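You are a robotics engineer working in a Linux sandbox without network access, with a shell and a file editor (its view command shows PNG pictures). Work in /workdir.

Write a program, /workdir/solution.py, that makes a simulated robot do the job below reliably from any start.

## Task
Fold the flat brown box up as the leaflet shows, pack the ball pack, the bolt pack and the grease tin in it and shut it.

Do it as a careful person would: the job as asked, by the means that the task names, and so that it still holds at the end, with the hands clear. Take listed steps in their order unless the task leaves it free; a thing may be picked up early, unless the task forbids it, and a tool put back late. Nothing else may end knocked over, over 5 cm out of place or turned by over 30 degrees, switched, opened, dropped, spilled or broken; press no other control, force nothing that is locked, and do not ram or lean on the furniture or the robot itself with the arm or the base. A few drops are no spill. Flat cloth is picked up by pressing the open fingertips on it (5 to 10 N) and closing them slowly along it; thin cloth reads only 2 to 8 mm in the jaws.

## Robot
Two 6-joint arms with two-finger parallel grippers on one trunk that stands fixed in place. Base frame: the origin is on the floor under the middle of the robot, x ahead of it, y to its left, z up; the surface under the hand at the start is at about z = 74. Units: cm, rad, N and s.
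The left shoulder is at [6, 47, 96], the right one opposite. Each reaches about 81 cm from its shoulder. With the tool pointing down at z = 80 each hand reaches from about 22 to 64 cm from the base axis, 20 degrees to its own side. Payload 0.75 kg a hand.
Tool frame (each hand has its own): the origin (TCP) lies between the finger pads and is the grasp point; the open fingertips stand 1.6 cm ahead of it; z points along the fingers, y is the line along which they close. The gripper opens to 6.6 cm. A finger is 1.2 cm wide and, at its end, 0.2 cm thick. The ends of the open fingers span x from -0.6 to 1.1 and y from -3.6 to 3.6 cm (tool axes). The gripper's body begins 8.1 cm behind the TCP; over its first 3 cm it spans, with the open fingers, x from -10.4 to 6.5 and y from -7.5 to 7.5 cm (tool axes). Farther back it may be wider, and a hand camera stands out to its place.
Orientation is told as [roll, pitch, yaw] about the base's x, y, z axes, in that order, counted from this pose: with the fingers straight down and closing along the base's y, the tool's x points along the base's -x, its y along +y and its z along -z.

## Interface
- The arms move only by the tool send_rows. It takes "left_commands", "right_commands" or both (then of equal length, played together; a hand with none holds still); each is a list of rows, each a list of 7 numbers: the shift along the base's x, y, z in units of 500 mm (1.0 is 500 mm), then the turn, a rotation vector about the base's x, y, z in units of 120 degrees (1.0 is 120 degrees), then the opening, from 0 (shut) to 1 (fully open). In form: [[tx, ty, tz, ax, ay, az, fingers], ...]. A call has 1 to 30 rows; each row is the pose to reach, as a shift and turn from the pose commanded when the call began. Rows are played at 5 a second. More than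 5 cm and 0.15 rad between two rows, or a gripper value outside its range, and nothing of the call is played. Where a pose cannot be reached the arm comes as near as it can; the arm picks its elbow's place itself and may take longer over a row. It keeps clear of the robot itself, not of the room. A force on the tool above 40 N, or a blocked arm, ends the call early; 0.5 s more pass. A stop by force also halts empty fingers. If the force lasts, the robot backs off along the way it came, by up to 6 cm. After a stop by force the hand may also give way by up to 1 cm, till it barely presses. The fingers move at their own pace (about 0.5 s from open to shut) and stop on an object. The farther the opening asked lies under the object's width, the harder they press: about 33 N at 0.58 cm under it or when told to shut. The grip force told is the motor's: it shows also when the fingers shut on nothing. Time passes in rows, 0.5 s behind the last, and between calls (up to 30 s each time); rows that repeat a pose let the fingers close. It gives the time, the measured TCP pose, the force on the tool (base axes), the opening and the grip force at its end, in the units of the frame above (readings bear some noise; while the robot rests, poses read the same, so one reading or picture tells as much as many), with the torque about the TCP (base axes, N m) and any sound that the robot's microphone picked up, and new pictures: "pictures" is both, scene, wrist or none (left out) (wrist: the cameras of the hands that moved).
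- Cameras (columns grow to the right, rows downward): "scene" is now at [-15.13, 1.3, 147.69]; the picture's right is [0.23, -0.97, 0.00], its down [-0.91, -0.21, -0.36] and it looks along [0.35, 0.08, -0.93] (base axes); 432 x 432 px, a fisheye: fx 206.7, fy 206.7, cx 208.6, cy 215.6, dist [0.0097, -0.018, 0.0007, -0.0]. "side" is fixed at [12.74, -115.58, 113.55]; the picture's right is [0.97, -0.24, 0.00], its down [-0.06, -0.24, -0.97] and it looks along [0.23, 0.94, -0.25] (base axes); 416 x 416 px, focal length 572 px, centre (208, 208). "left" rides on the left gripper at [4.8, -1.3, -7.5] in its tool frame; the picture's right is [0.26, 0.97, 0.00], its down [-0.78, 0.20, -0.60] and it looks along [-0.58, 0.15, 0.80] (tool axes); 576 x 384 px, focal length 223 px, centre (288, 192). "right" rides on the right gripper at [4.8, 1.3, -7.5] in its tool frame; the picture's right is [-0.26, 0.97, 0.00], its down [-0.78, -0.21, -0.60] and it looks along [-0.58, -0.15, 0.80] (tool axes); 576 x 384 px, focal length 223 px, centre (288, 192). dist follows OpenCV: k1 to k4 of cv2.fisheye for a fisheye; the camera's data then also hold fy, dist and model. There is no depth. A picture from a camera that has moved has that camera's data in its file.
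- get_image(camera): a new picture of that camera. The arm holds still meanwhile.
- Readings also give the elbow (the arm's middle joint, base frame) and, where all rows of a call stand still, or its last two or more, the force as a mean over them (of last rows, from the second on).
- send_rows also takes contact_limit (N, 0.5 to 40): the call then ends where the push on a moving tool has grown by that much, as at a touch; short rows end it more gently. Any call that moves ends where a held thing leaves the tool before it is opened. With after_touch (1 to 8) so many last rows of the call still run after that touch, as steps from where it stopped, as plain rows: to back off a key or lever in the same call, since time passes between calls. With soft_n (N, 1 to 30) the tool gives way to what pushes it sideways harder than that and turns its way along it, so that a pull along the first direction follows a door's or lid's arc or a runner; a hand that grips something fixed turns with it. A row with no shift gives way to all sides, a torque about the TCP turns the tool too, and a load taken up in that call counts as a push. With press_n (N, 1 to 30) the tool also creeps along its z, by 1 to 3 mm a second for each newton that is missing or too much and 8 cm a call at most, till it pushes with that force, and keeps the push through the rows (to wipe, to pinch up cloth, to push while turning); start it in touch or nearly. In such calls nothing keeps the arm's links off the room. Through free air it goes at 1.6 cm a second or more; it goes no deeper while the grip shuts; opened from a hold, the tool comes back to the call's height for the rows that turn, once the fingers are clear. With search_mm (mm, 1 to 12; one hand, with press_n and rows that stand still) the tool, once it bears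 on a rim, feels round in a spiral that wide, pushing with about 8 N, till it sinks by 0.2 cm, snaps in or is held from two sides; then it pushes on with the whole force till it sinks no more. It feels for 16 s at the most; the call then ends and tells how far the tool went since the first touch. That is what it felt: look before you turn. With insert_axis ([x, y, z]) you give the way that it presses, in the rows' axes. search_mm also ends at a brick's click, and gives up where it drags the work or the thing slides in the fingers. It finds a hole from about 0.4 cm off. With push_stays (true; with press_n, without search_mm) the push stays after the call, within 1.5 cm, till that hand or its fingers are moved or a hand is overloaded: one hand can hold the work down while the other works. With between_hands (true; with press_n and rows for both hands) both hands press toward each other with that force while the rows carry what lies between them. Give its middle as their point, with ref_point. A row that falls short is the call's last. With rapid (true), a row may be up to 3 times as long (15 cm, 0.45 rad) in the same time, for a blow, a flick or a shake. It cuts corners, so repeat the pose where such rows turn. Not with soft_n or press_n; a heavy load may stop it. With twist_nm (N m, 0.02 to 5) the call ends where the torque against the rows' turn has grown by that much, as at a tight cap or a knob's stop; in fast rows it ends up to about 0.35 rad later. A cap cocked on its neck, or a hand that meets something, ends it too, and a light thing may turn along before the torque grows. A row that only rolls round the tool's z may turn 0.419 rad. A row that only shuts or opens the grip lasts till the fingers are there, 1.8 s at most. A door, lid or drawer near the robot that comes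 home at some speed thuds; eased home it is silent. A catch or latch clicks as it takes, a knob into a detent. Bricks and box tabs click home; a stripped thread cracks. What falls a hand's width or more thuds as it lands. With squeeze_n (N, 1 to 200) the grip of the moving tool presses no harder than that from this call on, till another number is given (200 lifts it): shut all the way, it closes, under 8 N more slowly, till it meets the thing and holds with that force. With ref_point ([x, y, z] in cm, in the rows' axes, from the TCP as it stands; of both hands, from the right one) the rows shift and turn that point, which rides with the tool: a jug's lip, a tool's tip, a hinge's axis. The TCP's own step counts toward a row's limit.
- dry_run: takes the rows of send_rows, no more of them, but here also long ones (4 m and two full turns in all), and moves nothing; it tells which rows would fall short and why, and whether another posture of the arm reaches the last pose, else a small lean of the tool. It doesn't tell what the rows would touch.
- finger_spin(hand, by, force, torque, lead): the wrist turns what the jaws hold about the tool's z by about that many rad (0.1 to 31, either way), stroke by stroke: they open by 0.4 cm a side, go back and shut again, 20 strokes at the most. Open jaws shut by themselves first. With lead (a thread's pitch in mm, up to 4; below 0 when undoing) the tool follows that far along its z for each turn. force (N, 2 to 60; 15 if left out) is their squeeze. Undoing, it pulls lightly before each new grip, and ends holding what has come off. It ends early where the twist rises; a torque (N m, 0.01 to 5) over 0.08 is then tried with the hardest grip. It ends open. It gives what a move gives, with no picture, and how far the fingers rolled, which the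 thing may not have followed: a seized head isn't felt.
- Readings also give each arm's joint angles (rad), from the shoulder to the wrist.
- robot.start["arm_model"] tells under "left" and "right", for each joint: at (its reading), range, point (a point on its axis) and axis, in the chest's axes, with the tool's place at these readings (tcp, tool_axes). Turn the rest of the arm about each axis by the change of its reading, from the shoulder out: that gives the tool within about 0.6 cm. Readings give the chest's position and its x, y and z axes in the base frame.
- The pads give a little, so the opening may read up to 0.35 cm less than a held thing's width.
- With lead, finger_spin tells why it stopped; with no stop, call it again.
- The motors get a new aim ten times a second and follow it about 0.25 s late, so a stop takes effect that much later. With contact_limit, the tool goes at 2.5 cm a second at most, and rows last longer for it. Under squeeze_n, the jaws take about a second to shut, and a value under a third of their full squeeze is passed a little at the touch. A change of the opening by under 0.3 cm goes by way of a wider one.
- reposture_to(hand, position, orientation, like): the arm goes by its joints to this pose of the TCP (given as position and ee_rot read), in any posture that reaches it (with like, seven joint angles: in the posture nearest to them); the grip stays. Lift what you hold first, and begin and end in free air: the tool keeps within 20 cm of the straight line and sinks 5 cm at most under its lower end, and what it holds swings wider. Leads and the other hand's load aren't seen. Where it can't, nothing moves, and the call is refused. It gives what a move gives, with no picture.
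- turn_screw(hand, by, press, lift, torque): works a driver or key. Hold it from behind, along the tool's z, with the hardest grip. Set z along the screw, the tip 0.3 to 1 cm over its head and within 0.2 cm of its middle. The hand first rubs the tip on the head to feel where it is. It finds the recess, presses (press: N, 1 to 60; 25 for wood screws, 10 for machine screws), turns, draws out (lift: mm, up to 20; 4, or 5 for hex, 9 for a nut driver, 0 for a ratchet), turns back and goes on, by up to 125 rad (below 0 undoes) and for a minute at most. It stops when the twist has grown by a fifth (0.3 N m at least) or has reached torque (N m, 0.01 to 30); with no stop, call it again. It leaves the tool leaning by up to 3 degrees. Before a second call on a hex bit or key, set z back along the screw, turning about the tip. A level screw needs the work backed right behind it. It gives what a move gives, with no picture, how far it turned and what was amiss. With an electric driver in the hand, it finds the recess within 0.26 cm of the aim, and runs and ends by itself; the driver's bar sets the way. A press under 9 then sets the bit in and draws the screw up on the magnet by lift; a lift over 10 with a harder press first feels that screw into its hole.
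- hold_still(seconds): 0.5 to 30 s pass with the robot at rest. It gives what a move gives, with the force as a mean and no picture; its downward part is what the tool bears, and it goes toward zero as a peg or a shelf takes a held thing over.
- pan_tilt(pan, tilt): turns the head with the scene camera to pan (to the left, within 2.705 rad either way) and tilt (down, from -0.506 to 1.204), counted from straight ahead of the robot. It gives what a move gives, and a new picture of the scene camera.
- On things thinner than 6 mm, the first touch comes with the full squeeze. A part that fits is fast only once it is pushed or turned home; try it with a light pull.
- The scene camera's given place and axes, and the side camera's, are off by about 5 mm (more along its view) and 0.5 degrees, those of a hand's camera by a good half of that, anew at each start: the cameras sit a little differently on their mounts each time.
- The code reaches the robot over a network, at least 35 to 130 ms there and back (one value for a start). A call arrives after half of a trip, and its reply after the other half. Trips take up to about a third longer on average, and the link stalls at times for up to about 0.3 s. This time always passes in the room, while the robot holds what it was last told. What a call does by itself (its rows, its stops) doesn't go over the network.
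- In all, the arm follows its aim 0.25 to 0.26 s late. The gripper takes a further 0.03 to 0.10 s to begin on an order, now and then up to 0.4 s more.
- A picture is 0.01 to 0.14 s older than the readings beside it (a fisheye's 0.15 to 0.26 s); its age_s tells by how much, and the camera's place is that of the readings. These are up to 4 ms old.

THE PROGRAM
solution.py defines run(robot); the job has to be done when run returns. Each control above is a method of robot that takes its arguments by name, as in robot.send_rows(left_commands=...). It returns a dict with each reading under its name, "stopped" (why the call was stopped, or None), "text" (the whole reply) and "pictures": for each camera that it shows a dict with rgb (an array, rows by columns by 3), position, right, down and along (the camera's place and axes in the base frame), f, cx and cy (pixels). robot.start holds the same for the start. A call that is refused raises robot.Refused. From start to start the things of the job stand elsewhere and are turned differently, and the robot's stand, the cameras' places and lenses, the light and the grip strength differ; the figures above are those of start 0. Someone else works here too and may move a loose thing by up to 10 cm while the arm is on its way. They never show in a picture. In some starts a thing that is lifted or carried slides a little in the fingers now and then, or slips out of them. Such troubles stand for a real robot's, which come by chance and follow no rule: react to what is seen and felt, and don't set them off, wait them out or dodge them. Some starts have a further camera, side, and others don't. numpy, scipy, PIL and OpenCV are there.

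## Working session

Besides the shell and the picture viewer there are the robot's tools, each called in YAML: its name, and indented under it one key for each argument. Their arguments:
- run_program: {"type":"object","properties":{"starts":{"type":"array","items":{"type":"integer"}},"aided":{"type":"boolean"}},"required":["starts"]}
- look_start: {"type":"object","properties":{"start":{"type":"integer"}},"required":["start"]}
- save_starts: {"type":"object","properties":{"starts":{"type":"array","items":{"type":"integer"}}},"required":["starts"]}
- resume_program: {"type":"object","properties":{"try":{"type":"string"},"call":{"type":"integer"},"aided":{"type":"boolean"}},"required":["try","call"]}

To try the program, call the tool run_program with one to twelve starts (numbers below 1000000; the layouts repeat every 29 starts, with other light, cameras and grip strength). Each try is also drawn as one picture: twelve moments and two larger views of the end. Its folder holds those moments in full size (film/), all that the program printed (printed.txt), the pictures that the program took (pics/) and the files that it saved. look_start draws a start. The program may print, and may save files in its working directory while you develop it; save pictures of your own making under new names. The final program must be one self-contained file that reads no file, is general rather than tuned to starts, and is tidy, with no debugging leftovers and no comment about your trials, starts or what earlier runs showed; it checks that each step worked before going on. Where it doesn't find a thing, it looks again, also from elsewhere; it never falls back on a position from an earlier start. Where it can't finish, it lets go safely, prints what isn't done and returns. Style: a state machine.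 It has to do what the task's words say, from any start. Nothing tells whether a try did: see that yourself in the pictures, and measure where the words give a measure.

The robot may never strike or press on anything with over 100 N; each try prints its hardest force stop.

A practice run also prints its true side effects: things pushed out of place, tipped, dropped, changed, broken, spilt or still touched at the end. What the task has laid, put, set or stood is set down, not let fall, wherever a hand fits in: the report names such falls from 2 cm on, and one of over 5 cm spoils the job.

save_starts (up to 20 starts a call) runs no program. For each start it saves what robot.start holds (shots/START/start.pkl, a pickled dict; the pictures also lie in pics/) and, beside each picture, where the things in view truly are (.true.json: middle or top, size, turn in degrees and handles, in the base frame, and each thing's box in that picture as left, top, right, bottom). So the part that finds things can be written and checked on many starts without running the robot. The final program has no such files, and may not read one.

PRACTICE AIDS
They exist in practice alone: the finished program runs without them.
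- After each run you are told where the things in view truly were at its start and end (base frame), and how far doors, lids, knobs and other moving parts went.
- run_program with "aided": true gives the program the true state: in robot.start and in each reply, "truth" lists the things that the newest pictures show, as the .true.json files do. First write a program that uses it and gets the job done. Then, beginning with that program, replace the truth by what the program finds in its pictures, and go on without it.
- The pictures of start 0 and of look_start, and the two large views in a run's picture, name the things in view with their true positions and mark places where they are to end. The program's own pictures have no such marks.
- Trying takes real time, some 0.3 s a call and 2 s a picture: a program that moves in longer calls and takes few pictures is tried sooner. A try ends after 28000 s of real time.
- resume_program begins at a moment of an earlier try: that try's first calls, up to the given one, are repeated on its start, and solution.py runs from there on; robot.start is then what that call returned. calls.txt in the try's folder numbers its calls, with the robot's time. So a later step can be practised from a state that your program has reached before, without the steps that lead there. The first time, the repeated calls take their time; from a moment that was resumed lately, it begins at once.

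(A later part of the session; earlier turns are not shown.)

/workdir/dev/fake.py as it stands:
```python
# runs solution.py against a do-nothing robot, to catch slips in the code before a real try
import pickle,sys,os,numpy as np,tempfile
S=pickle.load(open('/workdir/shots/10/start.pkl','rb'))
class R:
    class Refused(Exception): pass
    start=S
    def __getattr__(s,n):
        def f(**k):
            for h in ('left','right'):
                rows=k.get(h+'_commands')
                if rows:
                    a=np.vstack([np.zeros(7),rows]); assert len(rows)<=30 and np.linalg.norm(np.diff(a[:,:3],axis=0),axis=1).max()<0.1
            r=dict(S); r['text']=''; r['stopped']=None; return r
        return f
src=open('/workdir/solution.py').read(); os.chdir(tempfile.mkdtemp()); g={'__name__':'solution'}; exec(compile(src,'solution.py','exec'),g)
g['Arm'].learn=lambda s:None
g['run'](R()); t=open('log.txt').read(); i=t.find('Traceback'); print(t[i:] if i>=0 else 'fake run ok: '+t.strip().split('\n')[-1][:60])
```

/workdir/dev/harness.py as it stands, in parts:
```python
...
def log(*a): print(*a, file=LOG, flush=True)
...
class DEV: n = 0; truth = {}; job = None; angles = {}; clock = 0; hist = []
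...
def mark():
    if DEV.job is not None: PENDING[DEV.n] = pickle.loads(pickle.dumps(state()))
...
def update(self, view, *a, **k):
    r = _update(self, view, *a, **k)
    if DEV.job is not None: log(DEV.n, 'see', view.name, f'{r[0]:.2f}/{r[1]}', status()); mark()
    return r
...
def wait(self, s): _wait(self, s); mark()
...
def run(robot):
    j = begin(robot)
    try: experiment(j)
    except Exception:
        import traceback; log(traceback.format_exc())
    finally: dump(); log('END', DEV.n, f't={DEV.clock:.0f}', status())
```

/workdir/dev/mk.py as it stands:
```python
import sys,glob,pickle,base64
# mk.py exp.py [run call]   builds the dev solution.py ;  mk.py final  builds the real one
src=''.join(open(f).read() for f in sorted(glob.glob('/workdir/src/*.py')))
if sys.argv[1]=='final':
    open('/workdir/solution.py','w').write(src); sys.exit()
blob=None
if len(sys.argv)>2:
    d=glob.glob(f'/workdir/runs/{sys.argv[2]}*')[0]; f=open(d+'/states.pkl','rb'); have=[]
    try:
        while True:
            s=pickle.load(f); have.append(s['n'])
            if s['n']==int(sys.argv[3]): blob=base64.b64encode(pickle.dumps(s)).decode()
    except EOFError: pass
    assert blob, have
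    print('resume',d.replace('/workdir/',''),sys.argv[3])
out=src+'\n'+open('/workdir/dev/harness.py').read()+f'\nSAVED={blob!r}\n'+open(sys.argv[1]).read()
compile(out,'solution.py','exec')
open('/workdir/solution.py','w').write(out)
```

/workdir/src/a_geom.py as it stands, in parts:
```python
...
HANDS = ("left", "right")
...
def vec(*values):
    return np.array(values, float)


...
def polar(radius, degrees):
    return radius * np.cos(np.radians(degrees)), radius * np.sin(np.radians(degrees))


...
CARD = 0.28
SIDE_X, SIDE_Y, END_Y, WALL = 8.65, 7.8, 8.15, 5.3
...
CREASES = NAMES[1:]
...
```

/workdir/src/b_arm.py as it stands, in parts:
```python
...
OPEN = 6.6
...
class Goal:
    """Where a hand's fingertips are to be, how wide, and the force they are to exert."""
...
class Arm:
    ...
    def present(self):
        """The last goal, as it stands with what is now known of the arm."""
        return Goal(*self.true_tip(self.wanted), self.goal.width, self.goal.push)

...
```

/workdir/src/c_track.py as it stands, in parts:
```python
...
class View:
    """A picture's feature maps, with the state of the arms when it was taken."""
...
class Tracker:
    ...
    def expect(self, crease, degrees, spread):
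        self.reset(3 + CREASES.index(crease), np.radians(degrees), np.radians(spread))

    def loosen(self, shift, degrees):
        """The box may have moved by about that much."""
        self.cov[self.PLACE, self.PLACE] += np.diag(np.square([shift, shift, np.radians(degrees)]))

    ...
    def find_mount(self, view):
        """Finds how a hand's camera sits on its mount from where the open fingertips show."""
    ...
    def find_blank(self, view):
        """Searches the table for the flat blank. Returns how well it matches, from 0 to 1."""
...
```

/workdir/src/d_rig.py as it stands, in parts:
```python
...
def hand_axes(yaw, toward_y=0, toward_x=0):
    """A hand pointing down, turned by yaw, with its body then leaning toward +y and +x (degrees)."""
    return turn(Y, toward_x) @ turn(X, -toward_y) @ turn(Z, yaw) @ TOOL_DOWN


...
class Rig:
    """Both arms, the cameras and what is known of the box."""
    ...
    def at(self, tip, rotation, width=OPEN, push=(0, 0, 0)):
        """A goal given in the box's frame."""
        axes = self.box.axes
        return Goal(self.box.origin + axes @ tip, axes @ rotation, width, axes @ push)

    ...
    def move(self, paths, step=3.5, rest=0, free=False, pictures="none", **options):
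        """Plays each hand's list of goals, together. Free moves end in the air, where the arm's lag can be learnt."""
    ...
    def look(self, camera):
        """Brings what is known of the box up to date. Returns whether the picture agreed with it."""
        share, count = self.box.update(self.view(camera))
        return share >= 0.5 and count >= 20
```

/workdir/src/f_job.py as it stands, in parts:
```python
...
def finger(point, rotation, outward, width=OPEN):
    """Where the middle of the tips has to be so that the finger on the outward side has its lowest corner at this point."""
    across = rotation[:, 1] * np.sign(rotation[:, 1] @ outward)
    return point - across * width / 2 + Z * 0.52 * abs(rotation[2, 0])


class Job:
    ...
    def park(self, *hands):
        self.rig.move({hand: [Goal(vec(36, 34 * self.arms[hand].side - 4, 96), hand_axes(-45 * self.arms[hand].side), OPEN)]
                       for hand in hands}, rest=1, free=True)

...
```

run_program:
  starts: [2]
  aided: true

```text
start 2: the program ran to its end; ended at 43 s after 37 calls; force stops 0; side effects: kit box is still touched; picture: runs/017_start2/film.png
truly, at the start (base frame, cm): flat brown box middle [40.1, -5.7, 74.1], turned -174.0 degrees; ball pack middle [46.1, 25.2, 75.0], turned -84.0 degrees; flat brown box inside top [40.1, -5.9, 74.3], turned -174.0 degrees; bolt pack middle [58.5, 23.0, 75.0], turned -61.0 degrees; grease tin middle [33.4, 19.5, 75.0], turned -3.0 degrees; flat brown box right side middle [28.9, -6.8, 74.1], turned to -0.0 degrees (shut 90.0, open 0.0); flat brown box right front ear middle [27.8, 3.9, 74.1], turned to -0.0 degrees (shut 90.0, open 0.0); flat brown box right back ear middle [29.9, -17.5, 74.1], turned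 to 0.0 degrees (shut 90.0, open 0.0); flat brown box front wall middle [39.1, 5.1, 74.1], turned to -0.0 degrees (shut 90.0, open 0.0); flat brown box back wall middle [41.2, -16.5, 74.1], turned to -0.0 degrees (shut 90.0, open 0.0); flat brown box wall top middle [38.8, 8.1, 74.1], turned to -0.0 degrees (shut 90.0, open 0.0); flat brown box inner wall middle [38.5, 11.0, 74.1], turned to -0.0 degrees (shut 90.0, open 0.0); flat brown box right lid wing middle [32.1, -28.1, 74.1], turned to 0.0 degrees (shut 90.0, open 0.0); flat brown box left side middle [51.4, -4.6, 74.1], turned to -0.0 degrees (shut 90.0, open 0.0); flat brown box lid middle [42.2, -26.7, 74.1], turned to 0.0 degrees (shut 90.0, open 0.0); flat brown box left front ear middle [50.3, 6.1, 74.1], turned to -0.0 degrees (shut 90.0, open 0.0)
truly, at the end (base frame, cm): flat brown box middle [39.9, -5.7, 74.1], turned -175.0 degrees; ball pack middle [46.1, 25.2, 75.0], turned -84.0 degrees; flat brown box inside top [39.9, -5.9, 74.3], turned -175.0 degrees; bolt pack middle [58.5, 23.0, 75.0], turned -61.0 degrees; grease tin middle [33.4, 19.5, 75.0], turned -3.0 degrees; flat brown box left back ear middle [52.0, -15.4, 74.5], turned to 0.0 degrees (shut 90.0, open 0.0); flat brown box left side middle [51.1, -4.7, 74.5], turned to 8.3 degrees (shut 90.0, open 0.0); flat brown box right side middle [28.6, -6.7, 74.1], turned to 0.1 degrees (shut 90.0, open 0.0); flat brown box front wall middle [38.9, 5.1, 74.2], turned to 0.0 degrees (shut 90.0, open 0.0); flat brown box back wall middle [40.8, -16.5, 74.1], turned to 0.1 degrees (shut 90.0, open 0.0); flat brown box right front ear middle [27.7, 4.0, 74.2], turned to 0.0 degrees (shut 90.0, open 0.0); flat brown box right back ear middle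 [29.5, -17.4, 74.2], turned to 0.1 degrees (shut 90.0, open 0.0); flat brown box wall top middle [38.6, 8.0, 74.2], turned to -0.0 degrees (shut 90.0, open 0.0); leaflet middle [69.6, -9.0, 87.3], turned -91.0 degrees; flat brown box left lid wing middle [51.9, -26.2, 74.2], turned to -0.0 degrees (shut 90.0, open 0.0); flat brown box inner wall middle [38.4, 11.0, 74.2], turned to -0.0 degrees (shut 90.0, open 0.0)
truly, parts that move: flat brown box right side turns from 90 (shut) to 0 (open) degrees: -0 at the start, -0 to 0.1 on the way, 0.1 at the end; flat brown box right front ear turns from 90 (shut) to 0 (open) degrees: -0 at the start, -0 to -0 on the way, 0 at the end; flat brown box right back ear turns from 90 (shut) to 0 (open) degrees: 0 at the start, 0 to 0.1 on the way, 0.1 at the end; flat brown box front wall turns from 90 (shut) to 0 (open) degrees: -0 at the start, -0 to -0 on the way, 0 at the end; flat brown box back wall turns from 90 (shut) to 0 (open) degrees: -0 at the start, -0 to 0.1 on the way, 0.1 at the end; flat brown box wall top turns from 90 (shut) to 0 (open) degrees: -0 at the start, -0 to -0 on the way, -0 at the end; flat brown box inner wall turns from 90 (shut) to 0 (open) degrees: -0 at the start, -0 to -0 on the way, -0 at the end; flat brown box right lid wing turns from 90 (shut) to 0 (open) degrees: 0 at the start, 0 to 0 on the way, 0 at the end
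```

```bash
cd /workdir && cat > dev/lg.sh <<'EOF'
#!/bin/bash
# lg.sh RUN [from-line]
cat /workdir/runs/$1*/log.txt | sed -z 's/\n      est/  est/g' | sed -E 's/ T\[([^]]*) 74\.[12]\]/ T[\1]/; s/ w6\.(5[5-9]|6[0-9])//g' | tail -n +${2:-1} | cut -c1-260
EOF
chmod +x dev/lg.sh; dev/lg.sh 017 8
```

```text
8 see right 0.99/96 est[40.1 -5.3] 5.3 T[40.1 -5.7] 6
9 t=14 |l [-3.10 -0.48 2.68] d[-0.10 0.02 0.12] e0.4 F[-4 6 2]
10 see left 0.97/98 est[40.1 -5.2] 5.3 T[40.1 -5.7] 6
11 t=16 |l [-3.06 -0.64 1.23] d[-0.06 -0.14 -0.13] e0.2 F[-2 3 2]
12 t=17 |l [-3.03 -0.46 0.51] d[-0.03 0.04 -0.05] e0.4 F[-0 -3 22]
--- N 6
13 t=20 |r [11.24 -5.18 1.63] d[-0.08 -0.18 -0.15] e0.5 F[-3 -1 2]
14 see right 0.84/56 est[40.0 -5.2] 5.8 T[40.1 -5.7] 6
15 t=22 |r [11.41 -4.97 0.55] d[0.18 0.03 -0.03] e0.4 F[-2 -2 8]
16 t=23 |r [10.62 -4.85 0.66] d[-0.05 0.15 0.08] e0.3 F[14 2 4]
17 t=24 |r [10.59 -4.84 0.70] d[-0.08 0.16 -0.15] e0.5 F[15 2 -4]  est[40.0 -5.2] 5.8 T[40.1 -5.7] 6
18 t=25 |r [10.59 -4.87 0.78] d[-0.06 0.13 -0.36] e0.5 F[13 1 -5]  est[40.0 -5.2] 5.8 T[40.1 -5.7] 6
19 t=26 |r [10.57 -4.84 1.24] d[-0.02 0.16 -0.26] e0.5 F[15 2 -5]  est[40.0 -5.2] 5.8 T[40.1 -5.7] 6 FS=-0/6
20 t=27 |r [10.54 -4.83 1.47] d[0.03 0.17 -0.39] e0.5 F[16 3 -7]  est[40.0 -5.2] 5.8 T[40.1 -5.7] 6 FS=-0/9
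21 t=27 |r [10.47 -4.83 1.89] d[0.08 0.17 -0.42] e0.7 F[16 4 -6]  est[40.0 -5.2] 5.8 T[40.1 -5.7] 6 FS=-0/14
22 t=28 |r [8.76 -3.16 2.49] d[-1.42 1.84 -0.33] e2.2 F[9 6 -4]  est[40.0 -5.2] 5.8 T[40.1 -5.7] 6
23 t=30 |r [11.80 -4.99 4.61] d[0.07 0.01 0.03] e0.1 F[-10 -4 1]  est[40.0 -5.2] 5.8 T[40.1 -5.7] 6
--- N 12
24 t=31 |r [11.39 -4.95 1.88] d[0.07 0.05 0.10] e0.3 F[1 -0 1]
25 see right 0.85/57 est[40.0 -5.2] 5.8 T[40.1 -5.7] 6
26 t=33 |r [11.27 -5.02 0.58] d[0.05 -0.02 -0.00] e0.4 F[0 0 7]
27 t=34 |r [10.65 -4.84 0.68] d[-0.03 0.16 0.10] e0.8 F[17 -3 5]
28 t=35 |r [10.64 -4.81 0.69] d[-0.02 0.19 -0.17] e1.1 F[17 -2 -2]  est[40.0 -5.2] 5.8 T[40.1 -5.7] 6
29 t=36 |r [10.60 -4.81 0.73] d[-0.04 0.19 -0.41] e1.2 F[16 -2 -4]  est[40.0 -5.2] 5.8 T[40.1 -5.7] 6
30 t=36 |r [10.57 -4.81 1.13] d[-0.02 0.19 -0.37] e1.2 F[19 0 -4]  est[40.0 -5.2] 5.8 T[40.0 -5.7] 6 FS=-0/5
31 t=37 |r [10.47 -4.81 1.29] d[-0.05 0.19 -0.58] e1.4 F[14 -3 -5]  est[40.0 -5.2] 5.8 T[40.0 -5.7] 6 FS=-0/6
32 t=38 |r [10.39 -4.86 1.82] d[-0.00 0.14 -0.49] e1.4 F[19 0 -4]  est[40.0 -5.2] 5.8 T[39.9 -5.7] 5 FS=-0/12
33 t=39 |r [10.18 -4.95 2.29] d[0.00 0.05 -0.53] e1.4 F[21 2 -3]  est[40.0 -5.2] 5.8 T[39.9 -5.7] 5 FS=-0/18
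34 t=40 |r [9.90 -4.99 2.94] d[0.03 0.01 -0.45] e1.3 F[19 1 -1]  est[40.0 -5.2] 5.8 T[39.9 -5.7] 5 FS=-0/25
35 t=41 |r [6.56 -2.23 3.04] d[-2.87 2.77 -0.94] e3.9 F[6 5 -2]  est[40.0 -5.2] 5.8 T[39.9 -5.7] 5 FS=-0/8
36 t=42 |r [5.80 -2.49 3.14] d[-2.98 2.51 -1.50] e4.6 F[9 5 -3]  est[40.0 -5.2] 5.8 T[39.9 -5.7] 5 FS=-0/8
37 t=43 |r [11.79 -5.15 4.52] d[0.06 -0.15 -0.05] e0.1 F[-10 -5 1]  est[40.0 -5.2] 5.8 T[39.9 -5.7] 5 FS=-0/8
END 37 t=43 est[40.0 -5.2] 5.8 T[39.9 -5.7] 5 FS=-0/8
```

```bash
cd /workdir && cat > dev/e7.py <<'EOF'
def wall(j,s,name,lean):
    g=j.rig; at=g.at; u=s*X
    Rl=hand_axes(-90,33); Rr=hand_axes(-90,-lean,7*s)
    def P(x,z,push=0,down=0): return at(finger(vec(s*x,-5,z),Rr,u),Rr,OPEN,-push*u-down*Z+0.15*push*Y)
    def E(a,N,ft,dz=0):
        x,z=polar(5.3,a); f=polar(N,a); t=polar(ft,a); return P(8.65+x,z+dz,f[0]+t[1],f[1]-t[0])
    H=lambda z,f=0: at((-s*2.5,-0.3,z+0.56),Rl,OPEN,-f*Z)
    g.move({'left':[H(8),H(1.5)],'right':[P(14.6,8),P(14.6,2)]},rest=1,free=True)
    j.box.loosen(0.3,1); g.look('left'); g.look('right')
    g.move({'left':[H(0.8)],'right':[P(14.5,1)]},step=.6,free=True)
    g.move({'left':[H(0),H(0,8),H(0,22)],'right':[P(14.5,0.3),P(14.5,0),P(14.5,0,0,5)]},step=.6)
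    g.move({'right':[P(14.5,0,4,4),P(13.95,0,5,4),P(13.95,0,14,5),E(0,12,2),E(8,12,3.5),E(16,12,4.5),E(23,12,5.5)]},step=.6,pictures='wrist')
    g.move({'right':[E(23,4,2),P(14.8,2.6),P(14.7,0.15)]},step=.8,pictures='wrist')
    g.move({'right':[P(13.9,0.15),E(7,6,0,-.5),E(18,7,2,-.5),E(30,6,3,-.5)]},step=.6,pictures='wrist')
    g.move({'right':[E(45,3,3,-.9)]},step=.6,pictures='wrist')
    arc=lambda a,r=4.2,**k: P(8.65+polar(r,a)[0],0.28+polar(r,a)[1],**k)
    g.move({'right':[P(9,3.4,3)]},step=1.5,pictures='wrist')
    g.move({'right':[arc(120,push=3,down=2),arc(145,push=2,down=3)]},step=1.5,pictures='wrist')
    g.move({'right':[arc(168,down=4)]},step=1.5,rest=1,pictures='both')
    g.move({'right':[arc(145),arc(120),arc(95),P(9.8,4.5),P(10.5,8)],'left':[H(0,22)]*3+[H(0),H(8)]},step=1.5,rest=1,pictures='both',free=True)
    j.box.expect(name,88,10); j.box.loosen(0.3,1); g.look('right'); g.look('left')
def experiment(j):
    wall(j,1,'far side',20)
    wall(j,-1,'near side',12)
    j.park(*HANDS); j.rig.look('scene')
EOF
python3 dev/mk.py dev/e7.py 017 8 && python3 dev/fake.py
```

```text
resume runs/017_start2 8
fake run ok: END 40 t=0 est[40.1 -5.3] 5.3 T[40.1 -5.7 74.1] 6 FS=88/-0 N
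```

resume_program:
  try: "runs/017_start2"
  call: 8
  aided: true

```text
start 2: the program ran to its end; ended at 59 s after 32 calls; force stops 0; side effects: none; picture: runs/018_start2/film.png
truly, at the start (base frame, cm): flat brown box middle [40.1, -5.7, 74.1], turned -174.0 degrees; ball pack middle [46.1, 25.2, 75.0], turned -84.0 degrees; flat brown box inside top [40.1, -5.9, 74.3], turned -174.0 degrees; bolt pack middle [58.5, 23.0, 75.0], turned -61.0 degrees; grease tin middle [33.4, 19.5, 75.0], turned -3.0 degrees; flat brown box right side middle [28.9, -6.8, 74.1], turned to -0.0 degrees (shut 90.0, open 0.0); flat brown box right front ear middle [27.8, 3.9, 74.1], turned to -0.0 degrees (shut 90.0, open 0.0); flat brown box right back ear middle [29.9, -17.5, 74.1], turned to 0.0 degrees (shut 90.0, open 0.0); flat brown box front wall middle [39.1, 5.1, 74.1], turned to -0.0 degrees (shut 90.0, open 0.0); flat brown box back wall middle [41.2, -16.5, 74.1], turned to -0.0 degrees (shut 90.0, open 0.0); flat brown box wall top middle [38.8, 8.1, 74.1], turned to -0.0 degrees (shut 90.0, open 0.0); flat brown box inner wall middle [38.5, 11.0, 74.1], turned to -0.0 degrees (shut 90.0, open 0.0); flat brown box right lid wing middle [32.1, -28.1, 74.1], turned to 0.0 degrees (shut 90.0, open 0.0); flat brown box left side middle [51.4, -4.6, 74.1], turned to -0.0 degrees (shut 90.0, open 0.0); flat brown box lid middle [42.2, -26.7, 74.1], turned to 0.0 degrees (shut 90.0, open 0.0); flat brown box left front ear middle [50.3, 6.1, 74.1], turned to -0.0 degrees (shut 90.0, open 0.0)
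truly, at the end (base frame, cm): flat brown box middle [40.4, -5.6, 74.1], turned -173.0 degrees; ball pack middle [46.1, 25.2, 75.0], turned -84.0 degrees; flat brown box inside top [40.4, -5.8, 74.3], turned -173.0 degrees; bolt pack middle [58.5, 23.0, 75.0], turned -61.0 degrees; grease tin middle [33.4, 19.5, 75.0], turned -3.0 degrees; flat brown box lid flap middle [44.2, -36.3, 74.1], turned to 0.0 degrees (shut 90.0, open 0.0); flat brown box right lid wing middle [32.9, -28.1, 74.2], turned to 0.0 degrees (shut 90.0, open 0.0); flat brown box lid middle [43.0, -26.6, 74.1], turned to 0.0 degrees (shut 90.0, open 0.0); flat brown box inner wall middle [38.4, 11.0, 74.2], turned to -0.0 degrees (shut 90.0, open 0.0); flat brown box right back ear middle [30.5, -17.6, 74.4], turned to 0.1 degrees (shut 90.0, open 0.0); flat brown box left lid wing middle [53.2, -25.7, 74.2], turned to 0.0 degrees (shut 90.0, open 0.0); flat brown box wall top middle [38.8, 8.1, 74.2], turned to -0.0 degrees (shut 90.0, open 0.0); flat brown box back wall middle [41.7, -16.3, 74.1], turned to -0.0 degrees (shut 90.0, open 0.0); flat brown box left front ear middle [48.5, 6.2, 76.7], turned to -1.2 degrees (shut 90.0, open 0.0); flat brown box front wall middle [39.1, 5.2, 74.2], turned to 0.0 degrees (shut 90.0, open 0.0); flat brown box left back ear middle [51.1, -15.1, 76.7], turned to -1.2 degrees (shut 90.0, open 0.0)
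truly, parts that move: flat brown box right side turns from 90 (shut) to 0 (open) degrees: -0 at the start, -0 to 20.6 on the way, 5.4 at the end; flat brown box right front ear turns from 90 (shut) to 0 (open) degrees: -0 at the start, -0 to -0 on the way, 0 at the end; flat brown box right back ear turns from 90 (shut) to 0 (open) degrees: 0 at the start, 0 to 0.1 on the way, 0.1 at the end; flat brown box front wall turns from 90 (shut) to 0 (open) degrees: -0 at the start, -0 to -0 on the way, 0 at the end; flat brown box back wall turns from 90 (shut) to 0 (open) degrees: -0 at the start, -0 to 0.1 on the way, -0 at the end; flat brown box wall top turns from 90 (shut) to 0 (open) degrees: -0 at the start, -0 to -0 on the way, -0 at the end; flat brown box inner wall turns from 90 (shut) to 0 (open) degrees: -0 at the start, -0 to -0 on the way, -0 at the end; flat brown box right lid wing turns from 90 (shut) to 0 (open) degrees: 0 at the start, 0 to 0 on the way, 0 at the end
```

```bash
cd /workdir && dev/lg.sh 018
```

```text
9 t=14 |l [-2.70 -0.04 1.78] d[-0.20 0.26 -0.28] e1.0 F[-3 6 1] |r [11.15 -5.20 2.36] d[-0.17 -0.20 -0.21] e0.8 F[-6 -3 2]
10 see left 0.95/95 est[40.1 -5.3] 5.3 T[40.1 -5.7] 6
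11 see right 0.90/63 est[40.1 -5.2] 5.6 T[40.1 -5.7] 6
12 t=16 |l [-2.56 -0.41 1.42] d[-0.06 -0.11 0.06] e0.4 F[0 0 1] |r [11.41 -4.96 1.71] d[0.19 0.04 0.13] e0.3 F[-9 -5 2]
13 t=17 |l [-2.55 -0.32 0.50] d[-0.05 -0.02 -0.06] e0.7 F[-2 2 21] |r [11.26 -4.97 0.57] d[0.04 0.03 -0.01] e0.6 F[-6 -3 7]
14 t=20 |r [10.28 -4.81 2.34] d[0.02 0.19 -0.30] e1.1 F[21 0 -4]  est[40.1 -5.2] 5.6 T[40.0 -5.7] 6 FS=-0/18
15 t=22 |r [11.60 -5.02 0.86] d[0.17 -0.02 0.14] e0.7 F[1 2 2]  est[40.1 -5.2] 5.6 T[40.0 -5.7] 6 FS=-0/3
16 t=24 |r [10.04 -4.81 2.47] d[0.08 0.19 -0.26] e0.5 F[18 3 -4]  est[40.1 -5.2] 5.6 T[40.0 -5.8] 5 FS=-0/23
17 t=25 |r [9.43 -4.89 3.48] d[0.31 0.11 0.05] e0.6 F[16 5 -4]  est[40.1 -5.2] 5.6 T[39.9 -5.8] 5 FS=-0/36
18 t=26 |r [6.37 -4.99 4.64] d[0.64 0.01 0.66] e1.4 F[10 1 0]  est[40.1 -5.2] 5.6 T[39.9 -5.8] 5 FS=-0/76
19 t=27 |r [2.42 -5.05 3.49] d[0.49 -0.05 0.22] e1.2 F[11 4 0]  est[40.1 -5.2] 5.6 T[39.9 -5.8] 5 FS=-0/135
20 t=29 |r [2.42 -4.99 2.99] d[1.15 0.01 1.26] e2.6 F[4 -0 13]  est[40.1 -5.2] 5.6 T[39.9 -5.8] 5 FS=-0/140 FFE=-0/-9 FBE=-0/-9
21 t=32 |r [7.23 -4.89 8.41] d[0.01 0.11 -0.17] e0.4 F[-0 1 -3] |l [-2.69 -0.43 8.49] d[-0.19 -0.13 -0.07] e0.6 F[-0 -1 -4]  est[40.1 -5.2] 5.6 T[40.0 -5.9] 5 FS=-0/74
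22 see right 0.94/74 est[39.9 -5.2] 4.9 T[40.0 -5.9] 5 FS=88/74
23 see left 0.98/105 est[40.0 -5.3] 4.7 T[40.0 -5.9] 5 FS=81/74
24 t=35 |l [2.42 -0.23 2.00] d[-0.08 0.07 -0.06] e0.3 F[-4 3 2] |r [-11.49 -4.95 2.58] d[-0.17 0.05 0.07] e0.5 F[0 1 1]
25 see left 0.94/77 est[40.0 -5.2] 4.8 T[40.0 -5.9] 5 FS=79/74
26 see right 0.77/88 est[39.9 -5.4] 4.9 T[40.0 -5.9] 5 FS=79/74
27 t=37 |l [2.63 -0.23 1.29] d[0.13 0.07 -0.07] e0.2 F[-4 7 2] |r [-11.00 -5.05 1.67] d[0.22 -0.05 0.16] e0.5 F[1 1 2]
28 t=39 |l [2.57 -0.29 0.50] d[0.07 0.01 -0.06] e0.6 F[1 -2 21] |r [-11.18 -5.05 0.65] d[0.04 -0.05 0.14] e0.4 F[2 1 8] w6.54
29 t=41 |r [-9.51 -5.16 2.53] d[0.75 -0.16 -0.05] e0.6 F[-10 -2 -6]  est[39.9 -5.4] 4.9 T[40.6 -5.5] 7 FS=79/74 NS=-0/21
30 t=43 |r [-11.36 -5.05 0.78] d[0.06 -0.05 0.12] e0.3 F[-3 -1 2]  est[39.9 -5.4] 4.9 T[40.6 -5.5] 7 FS=79/74 NS=-0/4
31 t=45 |r [-8.45 -5.26 3.03] d[1.52 -0.26 0.37] e2.0 F[0 -0 -4]  est[39.9 -5.4] 4.9 T[40.6 -5.5] 7 FS=79/74 NS=-0/5
32 t=46 |r [-8.23 -5.14 3.58] d[0.89 -0.14 0.22] e1.3 F[-0 -0 -4]  est[39.9 -5.4] 4.9 T[40.6 -5.5] 7 FS=79/74 NS=-0/5
33 t=48 |r [-5.14 -5.26 4.10] d[0.58 -0.26 0.19] e1.0 F[-2 -3 1]  est[39.9 -5.4] 4.9 T[40.6 -5.5] 7 FS=79/74 NS=-0/5
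34 t=49 |r [-1.78 -5.39 3.02] d[0.15 -0.39 -0.18] e0.4 F[-4 -3 3]  est[39.9 -5.4] 4.9 T[40.6 -5.5] 7 FS=79/74 NS=-0/5
35 t=50 |r [-1.55 -5.32 1.25] d[-0.28 -0.32 -0.42] e0.5 F[-4 -3 2]  est[39.9 -5.4] 4.9 T[40.6 -5.5] 7 FS=79/74 NS=-0/5
36 t=54 |r [-7.19 -5.23 8.38] d[0.04 -0.23 -0.13] e0.3 F[1 -1 -3] |l [2.62 -0.53 8.88] d[0.12 -0.23 0.32] e0.5 F[4 -3 -3]  est[39.9 -5.4] 4.9 T[40.4 -5.6] 7 FS=79/74 NS=-0/5
37 see right 0.97/67 est[40.2 -5.3] 6.8 T[40.4 -5.6] 7 FS=79/74 NS=88/5
38 see left 0.94/98 est[40.3 -5.2] 6.9 T[40.4 -5.6] 7 FS=78/74 NS=92/5
39 t=59 |l [-0.21 35.53 22.02] d[-0.15 0.08 0.02] e0.1 F[5 -3 1] |r [-8.33 -31.92 21.94] d[-0.10 0.13 -0.06] e0.4 F[1 1 -3]
40 see scene 0.68/240 est[40.4 -5.1] 6.9 T[40.4 -5.6] 7 FS=78/74 NS=92/5
END 40 t=59 est[40.4 -5.1] 6.9 T[40.4 -5.6] 7 FS=78/74 NS=92/5
```

```bash
cd /workdir && ls runs/018*/pics/*.png | xargs -n1 basename | tr '\n' ' '; python3 - <<'EOF'
import glob,subprocess
f=sorted(x.split('/')[-1][:-4] for x in glob.glob('/workdir/runs/018*/pics/*.png'))
R=[x for x in f if 'right' in x]; L=[x for x in f if 'left' in x]; S=[x for x in f if 'scene' in x]
subprocess.run(['python3','dev/ov.py','018','2','700',R[9],L[3],R[-1],S[-1]+':130,150,330,290'])
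EOF
```

```text
010_right.png 013_left.png 014_right.png 017_right.png 019_right.png 020_right.png 021_right.png 023_right.png 024_right.png 025_right.png 025_scene.png 026_left.png 026_right.png 026_scene.png 027_right.png 028_left.png 030_left.png 031_right.png 035_right.png 036_right.png 037_right.png 039_right.png 040_right.png 041_right.png 042_right.png 042_scene.png 043_left.png 043_right.png 043_scene.png 044_right.png 045_left.png 048_scene.png 
```

View /workdir/v/o.png

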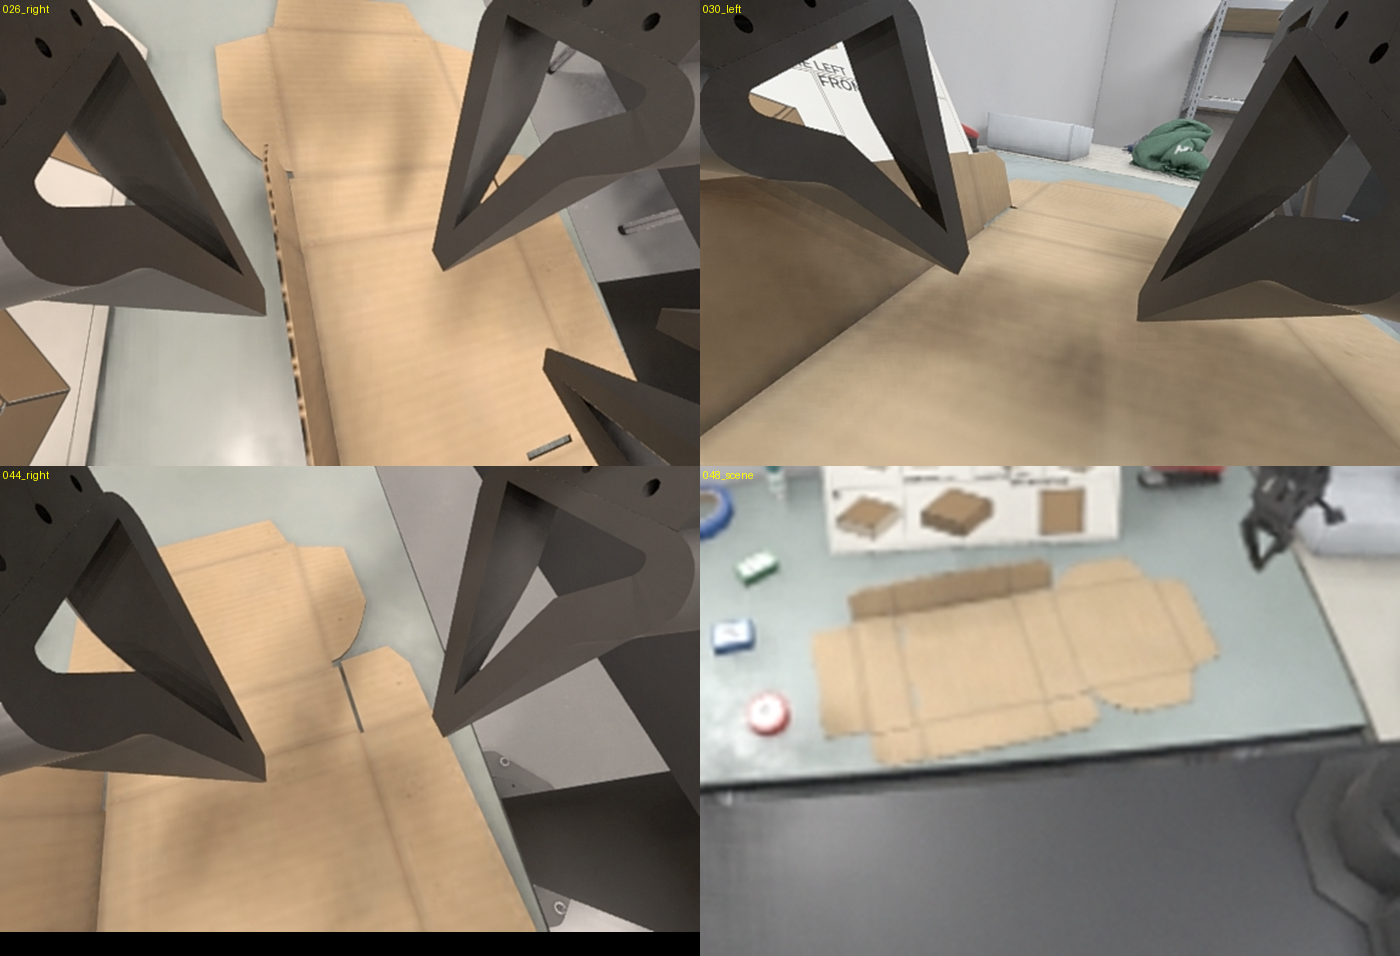

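```bash
cd /workdir
cat > src/f_job.py <<'EOF'
# ---------------------------------------------------------------- the job

def finger(point, rotation, outward, width=OPEN):
    """Where the middle of the tips has to be so that the finger on the outward side has its lowest corner at this point."""
    across = rotation[:, 1] * np.sign(rotation[:, 1] @ outward)
    return point - across * width / 2 + Z * 0.52 * abs(rotation[2, 0])


def other(hand):
    return HANDS[hand == "left"]


class Hinge:
    """A panel that lies flat, the place on its crease where a hand works, and how that hand is held."""

    def __init__(self, rig, hand, point, out, width, rotation):
        self.rig, self.hand, self.point, self.out, self.width, self.rotation = rig, hand, vec(*point, 0), out, width, rotation

    def at(self, reach, height, inward=0, down=0):
        """The outer finger, so far out from the crease and so high, pushing inward and down."""
        tip = finger(self.point + reach * self.out + height * Z, self.rotation, self.out)
        return self.rig.at(tip, self.rotation, OPEN, -inward * self.out - down * Z)

    def arc(self, degrees, radius, squeeze=0, lift=0, drop=0):
        """The outer finger on the panel at that angle, pushing toward the crease and round it."""
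        (reach, height), (cos, sin) = polar(radius, degrees), polar(1, degrees)
        return self.at(reach, height - drop, squeeze * cos + lift * sin, squeeze * sin - lift * cos)


class Job:
    def __init__(self, robot):
        self.robot, self.rig = robot, Rig(robot)
        self.box, self.arms = self.rig.box, self.rig.arms

    def park(self, *hands):
        self.rig.move({hand: [Goal(vec(36, 34 * self.arms[hand].side - 4, 96), hand_axes(-45 * self.arms[hand].side), OPEN)]
                       for hand in hands}, rest=1, free=True)

    def survey(self):
        rig = self.rig
        self.park(*HANDS)
        picture = self.robot.pan_tilt(pan=-0.1, tilt=1.0)["pictures"]["scene"]
        view = View("scene", picture, self.arms)
        self.box.find_blank(view)
        self.box.update(view)
        for n, (left, right) in enumerate((((0, 12, 16), (0, -16, 16)), ((-3, 9, 8), (5, -12, 8)))):
            rig.move({"left": [rig.at(left, hand_axes(-90 * n, 25 * n))], "right": [rig.at(right, hand_axes(-90 * n, -15 * n))]}, rest=1, free=True)
            for hand in HANDS:
                view = rig.view(hand)
                if n == 0:
                    self.box.find_mount(view)
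                self.box.update(view)

    def bearing(self, hand, down, sideways=(0, 0, 0)):
        """The hand stays where it is and pushes so."""
        goal = self.arms[hand].present()
        return Goal(goal.tip, goal.rotation, goal.width, self.box.axes @ sideways - down * Z)

    def hold(self, hand, spot, lean, force=22):
        """Pins the card to the table with both open fingertips."""
        rotation = hand_axes(-90, lean)
        over = [self.rig.at((*spot, CARD + 0.52 * abs(rotation[2, 0]) + height), rotation) for height in (8, 1.5, 0.7, 0)]
        self.rig.move({hand: over[:2]}, rest=1, free=True)
        self.rig.look(hand)
        self.rig.move({hand: over[2:] + [Goal(over[3].tip, rotation=over[3].rotation, width=OPEN, push=-part * force * Z) for part in (0.4, 1)]}, step=0.8)

    def let_go(self, hand, height=8):
        eased = self.bearing(hand, 0)
        self.rig.move({hand: [eased, Goal(eased.tip + 0.7 * Z, eased.rotation, OPEN), Goal(eased.tip + height * Z, eased.rotation, OPEN)]}, free=True)

    def pry(self, hinge, squeeze, lifts):
        """Sets a fingertip on the table beside a panel, presses it against the edge and lifts along these goals."""
        rig, hand, holder, edge = self.rig, hinge.hand, other(hinge.hand), hinge.width
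        rig.move({hand: [hinge.at(edge + 0.8, 3), hinge.at(edge + 0.6, 1.2)]}, step=1.5, rest=1, free=True)
        self.box.loosen(0.3, 1)
        rig.look(hand)
        path = [hinge.at(edge + 0.55, 0.3), hinge.at(edge + 0.55, 0, 0, 2), hinge.at(edge + 0.55, 0, 0, 5), hinge.at(edge + 0.5, 0, 4, 4),
                hinge.at(edge, 0, 5, 4), hinge.at(edge, 0, squeeze + 2, 5), hinge.at(edge, 0, squeeze, 0)]
        plain, braced = self.bearing(holder, 22), self.bearing(holder, 22, 0.5 * squeeze * hinge.out)
        rig.move({hand: path + lifts, holder: [plain] * 5 + [braced]}, step=0.6, pictures=PICS)

    def fold_over(self, hinge, peak, seconds, stiffness=1.0):
        """Folds a flat panel over to the peak angle, so that it springs back to about upright."""
        rig, hand, holder, edge = self.rig, hinge.hand, other(hinge.hand), hinge.width
        rig.move({hand: [hinge.at(edge + 0.8, 8)]})
        self.pry(hinge, 12, [hinge.arc(degrees, edge, 12, stiffness * (2 + degrees / 7)) for degrees in (4, 10, 17, 25)])
        rig.move({hand: [hinge.arc(25, edge, 4, 2), hinge.at(edge + 0.8, 3)], holder: [self.bearing(holder, 22)]}, step=0.8)
        self.pry(hinge, 8, [hinge.arc(degrees, edge, squeeze, 3 * stiffness, drop)
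                            for degrees, squeeze, drop in ((8, 8, 0.3), (18, 8, 0.3), (30, 7, 0.4), (45, 3, 0.8))])
        radius = edge - 1.1
        angles = np.linspace(90, peak, 4)
        rig.move({hand: [hinge.arc(degrees, radius, 0, stiffness * degrees / 22, -CARD) for degrees in angles], holder: [self.bearing(holder, 22)]},
                 step=1.2, rest=1, pictures=PICS)
        rig.wait(seconds)
        rig.move({hand: [hinge.arc(degrees, radius, drop=-CARD) for degrees in angles[-2::-1]] + [hinge.at(2, radius), hinge.at(2, 8)]},
                 step=1.5, rest=1, free=True, pictures=PICS)

    def raise_side(self, s):
        self.hold("left", (-2.5 * s, -0.3), 33)
        self.fold_over(Hinge(self.rig, "right", (s * SIDE_X, -5), s * X, WALL, hand_axes(-90, -16 - 4 * s, 7 * s)), 134, 15)
        self.let_go("left")

    def fold_ear(self, hand, s, peak_width=1.5):
        """One finger swings the ear round its crease; the other ends outside the side wall, and they pinch the two together."""
        rig, end = self.rig, self.arms[hand].side
        rotation = hand_axes(-90, 12 * end)

        def inner(x, y, width, z=2.0):
            return rig.at(finger(vec(s * x, end * y, z), rotation, -s * X, width), rotation, width)

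        start = [inner(12.6, 11.6, 0, 8), inner(12.6, 11.6, 0)]
        sweep = [inner(9.6, 11.6, 0), inner(7.4, 11.2, 2.5), inner(5.8, 9.8, 5), inner(5.2, 8, OPEN), inner(5.2, 6, OPEN), inner(6.2, 4.4, 5)]
        pinch = inner(SIDE_X + 0.2 - peak_width, 4.4, peak_width)
        rig.move({hand: start[:1]})
        rig.move({hand: start[1:] + sweep[:4]}, step=1.5, pictures=PICS)
        rig.move({hand: sweep[4:] + [pinch]}, step=1.5, rest=3, pictures=PICS)
        rig.move({hand: sweep[:1:-1] + [inner(6, 11.5, 5), inner(6, 11.5, 5, 8)]}, step=1.5, rest=1, free=True, pictures=PICS)
EOF
cat >> dev/harness.py <<'EOF'
PICS = 'wrist'
def sync(*names):
    """dev only: take crease angles from the truth"""
    for c in names or CREASES:
        if c in DEV.angles: DEV.job.box.expect(c, DEV.angles[c], 3 if abs(DEV.angles[c]) > 1 else 0.2)
    mark()
EOF
cat > dev/e10.py <<'EOF'
def experiment(j):
    g=j.rig
    j.raise_side(1); sync(); g.look('right')
    j.raise_side(-1); sync(); g.look('right'); g.look('scene')
    j.hold('left',(0,2),33)
    for s in (1,-1):
        j.fold_ear('right',s); sync(); g.look('right')
    j.let_go('left')
    g.move({'left':[g.at((0,12,10),hand_axes(-90,12))]})
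    j.hold('right',(0,-3.3),-10)
    for s in (1,-1):
        j.fold_ear('left',s); sync(); g.look('left')
    g.look('scene')
EOF
python3 dev/mk.py dev/e10.py 017 8 && python3 dev/fake.py
```

```text
resume runs/017_start2 8
fake run ok: END 70 t=0 est[40.1 -5.3] 5.3 T[40.1 -5.7 74.1] 6
```

resume_program:
  try: "runs/017_start2"
  call: 8
  aided: true

```text
start 2: the program ran to its end; ended at 147 s after 62 calls; force stops 0; side effects: kit box is still touched; picture: runs/019_start2/film.png
truly, at the start (base frame, cm): flat brown box middle [40.1, -5.7, 74.1], turned -174.0 degrees; ball pack middle [46.1, 25.2, 75.0], turned -84.0 degrees; flat brown box inside top [40.1, -5.9, 74.3], turned -174.0 degrees; bolt pack middle [58.5, 23.0, 75.0], turned -61.0 degrees; grease tin middle [33.4, 19.5, 75.0], turned -3.0 degrees; flat brown box right side middle [28.9, -6.8, 74.1], turned to -0.0 degrees (shut 90.0, open 0.0); flat brown box right front ear middle [27.8, 3.9, 74.1], turned to -0.0 degrees (shut 90.0, open 0.0); flat brown box right back ear middle [29.9, -17.5, 74.1], turned to 0.0 degrees (shut 90.0, open 0.0); flat brown box front wall middle [39.1, 5.1, 74.1], turned to -0.0 degrees (shut 90.0, open 0.0); flat brown box back wall middle [41.2, -16.5, 74.1], turned to -0.0 degrees (shut 90.0, open 0.0); flat brown box wall top middle [38.8, 8.1, 74.1], turned to -0.0 degrees (shut 90.0, open 0.0); flat brown box inner wall middle [38.5, 11.0, 74.1], turned to -0.0 degrees (shut 90.0, open 0.0); flat brown box right lid wing middle [32.1, -28.1, 74.1], turned to 0.0 degrees (shut 90.0, open 0.0); flat brown box left side middle [51.4, -4.6, 74.1], turned to -0.0 degrees (shut 90.0, open 0.0); flat brown box lid middle [42.2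, -26.7, 74.1], turned to 0.0 degrees (shut 90.0, open 0.0); flat brown box left front ear middle [50.3, 6.1, 74.1], turned to -0.0 degrees (shut 90.0, open 0.0)
truly, at the end (base frame, cm): flat brown box middle [39.1, -6.1, 74.1], turned -174.0 degrees; ball pack middle [46.1, 25.2, 75.0], turned -84.0 degrees; flat brown box inside top [39.1, -6.3, 74.3], turned -174.0 degrees; bolt pack middle [58.5, 23.0, 75.0], turned -61.0 degrees; grease tin middle [33.4, 19.5, 75.0], turned -3.0 degrees; flat brown box back wall middle [40.2, -16.9, 74.1], turned to 0.1 degrees (shut 90.0, open 0.0); flat brown box left side middle [48.1, -5.2, 76.8], turned to 81.0 degrees (shut 90.0, open 0.0); flat brown box right front ear middle [26.7, 3.4, 74.3], turned to 1.1 degrees (shut 90.0, open 0.0); flat brown box left back ear middle [49.1, -15.9, 76.8], turned to 1.9 degrees (shut 90.0, open 0.0); flat brown box front wall middle [37.9, 4.6, 74.1], turned to -0.0 degrees (shut 90.0, open 0.0); flat brown box wall top middle [37.6, 7.6, 74.2], turned to 0.6 degrees (shut 90.0, open 0.0); flat brown box right side middle [27.8, -7.3, 74.3], turned to 2.2 degrees (shut 90.0, open 0.0); flat brown box inner wall middle [37.3, 10.5, 74.2], turned to 0.2 degrees (shut 90.0, open 0.0); flat brown box right back ear middle [29.0, -18.0, 74.3], turned to 0.8 degrees (shut 90.0, open 0.0); flat brown box left front ear middle [46.8, 5.5, 76.8], turned to 3.6 degrees (shut 90.0, open 0.0); flat brown box lid middle [41.3, -27.2, 74.2], turned to -0.1 degrees (shut 90.0, open 0.0)
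truly, parts that move: flat brown box right side turns from 90 (shut) to 0 (open) degrees: -0 at the start, -0 to 17.4 on the way, 2.2 at the end; flat brown box right front ear turns from 90 (shut) to 0 (open) degrees: -0 at the start, -0 to 1.2 on the way, 1.1 at the end; flat brown box right back ear turns from 90 (shut) to 0 (open) degrees: 0 at the start, 0 to 0.8 on the way, 0.8 at the end; flat brown box front wall turns from 90 (shut) to 0 (open) degrees: -0 at the start, -3.5 to 1.5 on the way, -0 at the end; flat brown box back wall turns from 90 (shut) to 0 (open) degrees: -0 at the start, -4.8 to 1 on the way, 0.1 at the end; flat brown box wall top turns from 90 (shut) to 0 (open) degrees: -0 at the start, -0 to 2.5 on the way, 0.6 at the end; flat brown box inner wall turns from 90 (shut) to 0 (open) degrees: -0 at the start, -0 to 0.2 on the way, 0.2 at the end; flat brown box right lid wing turns from 90 (shut) to 0 (open) degrees: 0 at the start, 0 to 0.2 on the way, 0.2 at the end
```

```bash
cd /workdir && dev/lg.sh 019 | grep -E "est|STOP|!|Trace|Error" | sed -E 's/ e[0-9.]+ / /; s/\|l \[[^|]*  est/ est/'
```

```text
10 see left 0.97/98 est[40.1 -5.2] 5.3 T[40.1 -5.7] 6
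14 see right 0.85/57 est[40.0 -5.2] 5.7 T[40.1 -5.7] 6
15 t=23 |r [10.20 -5.14 2.63] d[0.00 -0.05 -0.19] F[20 3 -2]  est[40.0 -5.2] 5.7 T[40.1 -5.8] 5 FS=-0/22
18 see right 0.84/57 est[40.0 -5.3] 5.5 T[40.1 -5.8] 5 FS=-0/5
19 t=29 |r [9.47 -5.13 3.53] d[0.26 -0.26 0.00] F[15 4 -3]  est[40.0 -5.3] 5.5 T[40.0 -5.8] 5 FS=-0/38
20 t=32 |r [2.31 -5.04 3.80] d[-0.15 -0.04 -0.08] F[10 4 2]  est[40.0 -5.3] 5.5 T[40.0 -5.8] 5 FS=-0/136 FFE=-0/-2 FBE=-0/-2
22 t=50 |r [7.39 -5.05 8.54] d[0.02 -0.05 -0.04] F[2 1 -4]  est[40.0 -5.3] 5.5 T[40.0 -5.8] 5 FS=-0/81
24 see right 0.96/92 est[40.0 -5.3] 5.1 T[40.0 -5.8] 5 FS=81/81
26 see left 0.92/78 est[40.0 -5.2] 5.0 T[40.0 -5.8] 5 FS=82/81
30 see right 0.76/76 est[39.9 -5.5] 4.4 T[40.0 -5.9] 5 FS=82/81
31 t=63 |r [-10.08 -5.01 2.24] d[-0.03 -0.14 -0.51] F[-14 -3 -5]  est[39.9 -5.5] 4.4 T[40.2 -5.8] 6 FS=82/81 NS=0/17
34 see right 0.74/73 est[40.1 -5.6] 5.2 T[40.3 -5.8] 6 FS=82/81
35 t=70 |r [-8.33 -5.02 3.58] d[1.06 -0.29 0.12] F[-1 -1 -4]  est[40.1 -5.6] 5.2 T[40.3 -5.8] 6 FS=82/81 NS=0/2
36 t=72 |r [-1.73 -5.77 3.66] d[0.73 -0.77 -0.16] F[-5 -2 2]  est[40.1 -5.6] 5.2 T[40.3 -5.8] 6 FS=82/81 NS=0/2
38 t=90 |r [-7.37 -4.97 8.42] d[0.00 0.03 -0.09] F[-0 -1 -3]  est[40.1 -5.6] 5.2 T[40.3 -5.8] 6 FS=82/81 NS=0/2
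40 see right 0.98/104 est[40.1 -5.6] 5.5 T[40.3 -5.9] 6 FS=81/81 NS=2/2
41 see scene 0.99/218 est[40.3 -5.4] 5.7 T[40.3 -5.9] 6 FS=82/81 NS=3/2
43 see left 0.94/95 est[40.3 -5.4] 5.8 T[40.3 -5.9] 6 FS=82/81 NS=2/2
46 t=101 |r [10.57 -10.79 2.60] d[2.07 -2.79 0.50] F[-2 -9 4] w6.53  est[40.3 -5.4] 5.8 T[40.1 -5.9 74.3] 5 tilt1 FS=82/112 NS=2/2 FBE=-1/15 BW=-0/-5 lid=-0/4
47 t=104 |r [10.43 -7.68 2.39] d[2.33 -3.28 0.28] F[12 -4 0] w1.43  est[40.3 -5.4] 5.8 T[40.4 -5.5] 8 FS=82/101 NS=2/2 FBE=-1/9
48 t=107 |r [8.66 -11.76 8.06] d[0.16 -0.26 -0.04] F[0 0 -4] w4.97  est[40.3 -5.4] 5.8 T[39.6 -6.2] 3 FS=82/81 NS=2/2 FBE=-1/2
49 see right 0.32/25 est[40.3 -5.4] 5.8 T[39.6 -6.2] 3 FS=81/81 NS=2/2 FBE=2/2
51 t=112 |r [-8.54 -7.88 2.18] d[-0.04 0.12 0.07] F[-3 -3 2]  est[40.3 -5.4] 5.8 T[39.6 -6.2] 3 FS=81/81 NS=2/2 FBE=2/2
52 t=114 |r [-8.07 -4.30 2.24] d[0.03 0.10 0.13] F[-4 -3 1] w1.46  est[40.3 -5.4] 5.8 T[39.6 -6.2] 3 FS=81/81 NS=2/2 FBE=2/2
53 t=118 |r [-8.47 -11.39 8.19] d[0.03 0.11 0.08] F[1 -0 -3] w5.03  est[40.3 -5.4] 5.8 T[39.6 -6.2] 3 FS=81/81 NS=2/2 FBE=2/2
54 see right 0.18/17 est[40.3 -5.4] 5.8 T[39.6 -6.2] 3 FS=81/81 NS=2/2 FBE=2/2
58 see right 0.13/6 est[40.3 -5.4] 5.8 T[39.6 -6.2] 3 FS=81/81 NS=2/2 FBE=2/2
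61 t=129  est[40.3 -5.4] 5.8 T[39.6 -6.2 74.3] 3 tilt1 FS=81/106 NS=2/2 FFE=-1/17 FBE=2/2 FW=1/-4 WT=-0/2
62 t=132  est[40.3 -5.4] 5.8 T[39.8 -6.5] 2 FS=81/109 NS=2/2 FFE=-1/8 FBE=2/2
63 t=135  est[40.3 -5.4] 5.8 T[39.1 -6.1] 6 FS=81/81 NS=2/2 FFE=-1/4 FBE=2/2
64 see left 0.07/6 est[40.3 -5.4] 5.8 T[39.1 -6.1] 6 FS=81/81 NS=2/2 FFE=4/4
66 t=140  est[40.3 -5.4] 5.8 T[39.1 -6.1] 6 FS=81/81 NS=2/2 FFE=4/4
67 t=143  est[40.3 -5.4] 5.8 T[39.1 -6.1] 6 FS=81/81 NS=2/2 FFE=4/4
68 t=146  est[40.3 -5.4] 5.8 T[39.1 -6.1] 6 FS=81/81 NS=2/2 FFE=4/4
69 see left 0.21/20 est[40.3 -5.4] 5.8 T[39.1 -6.1] 6 FS=81/81 NS=2/2 FFE=4/4
70 see scene 0.50/95 est[40.3 -5.4] 5.8 T[39.1 -6.1] 6 FS=81/81 NS=2/2 FFE=4/4
END 70 t=146 est[40.3 -5.4] 5.8 T[39.1 -6.1] 6 FS=81/81 NS=2/2 FFE=4/4
```

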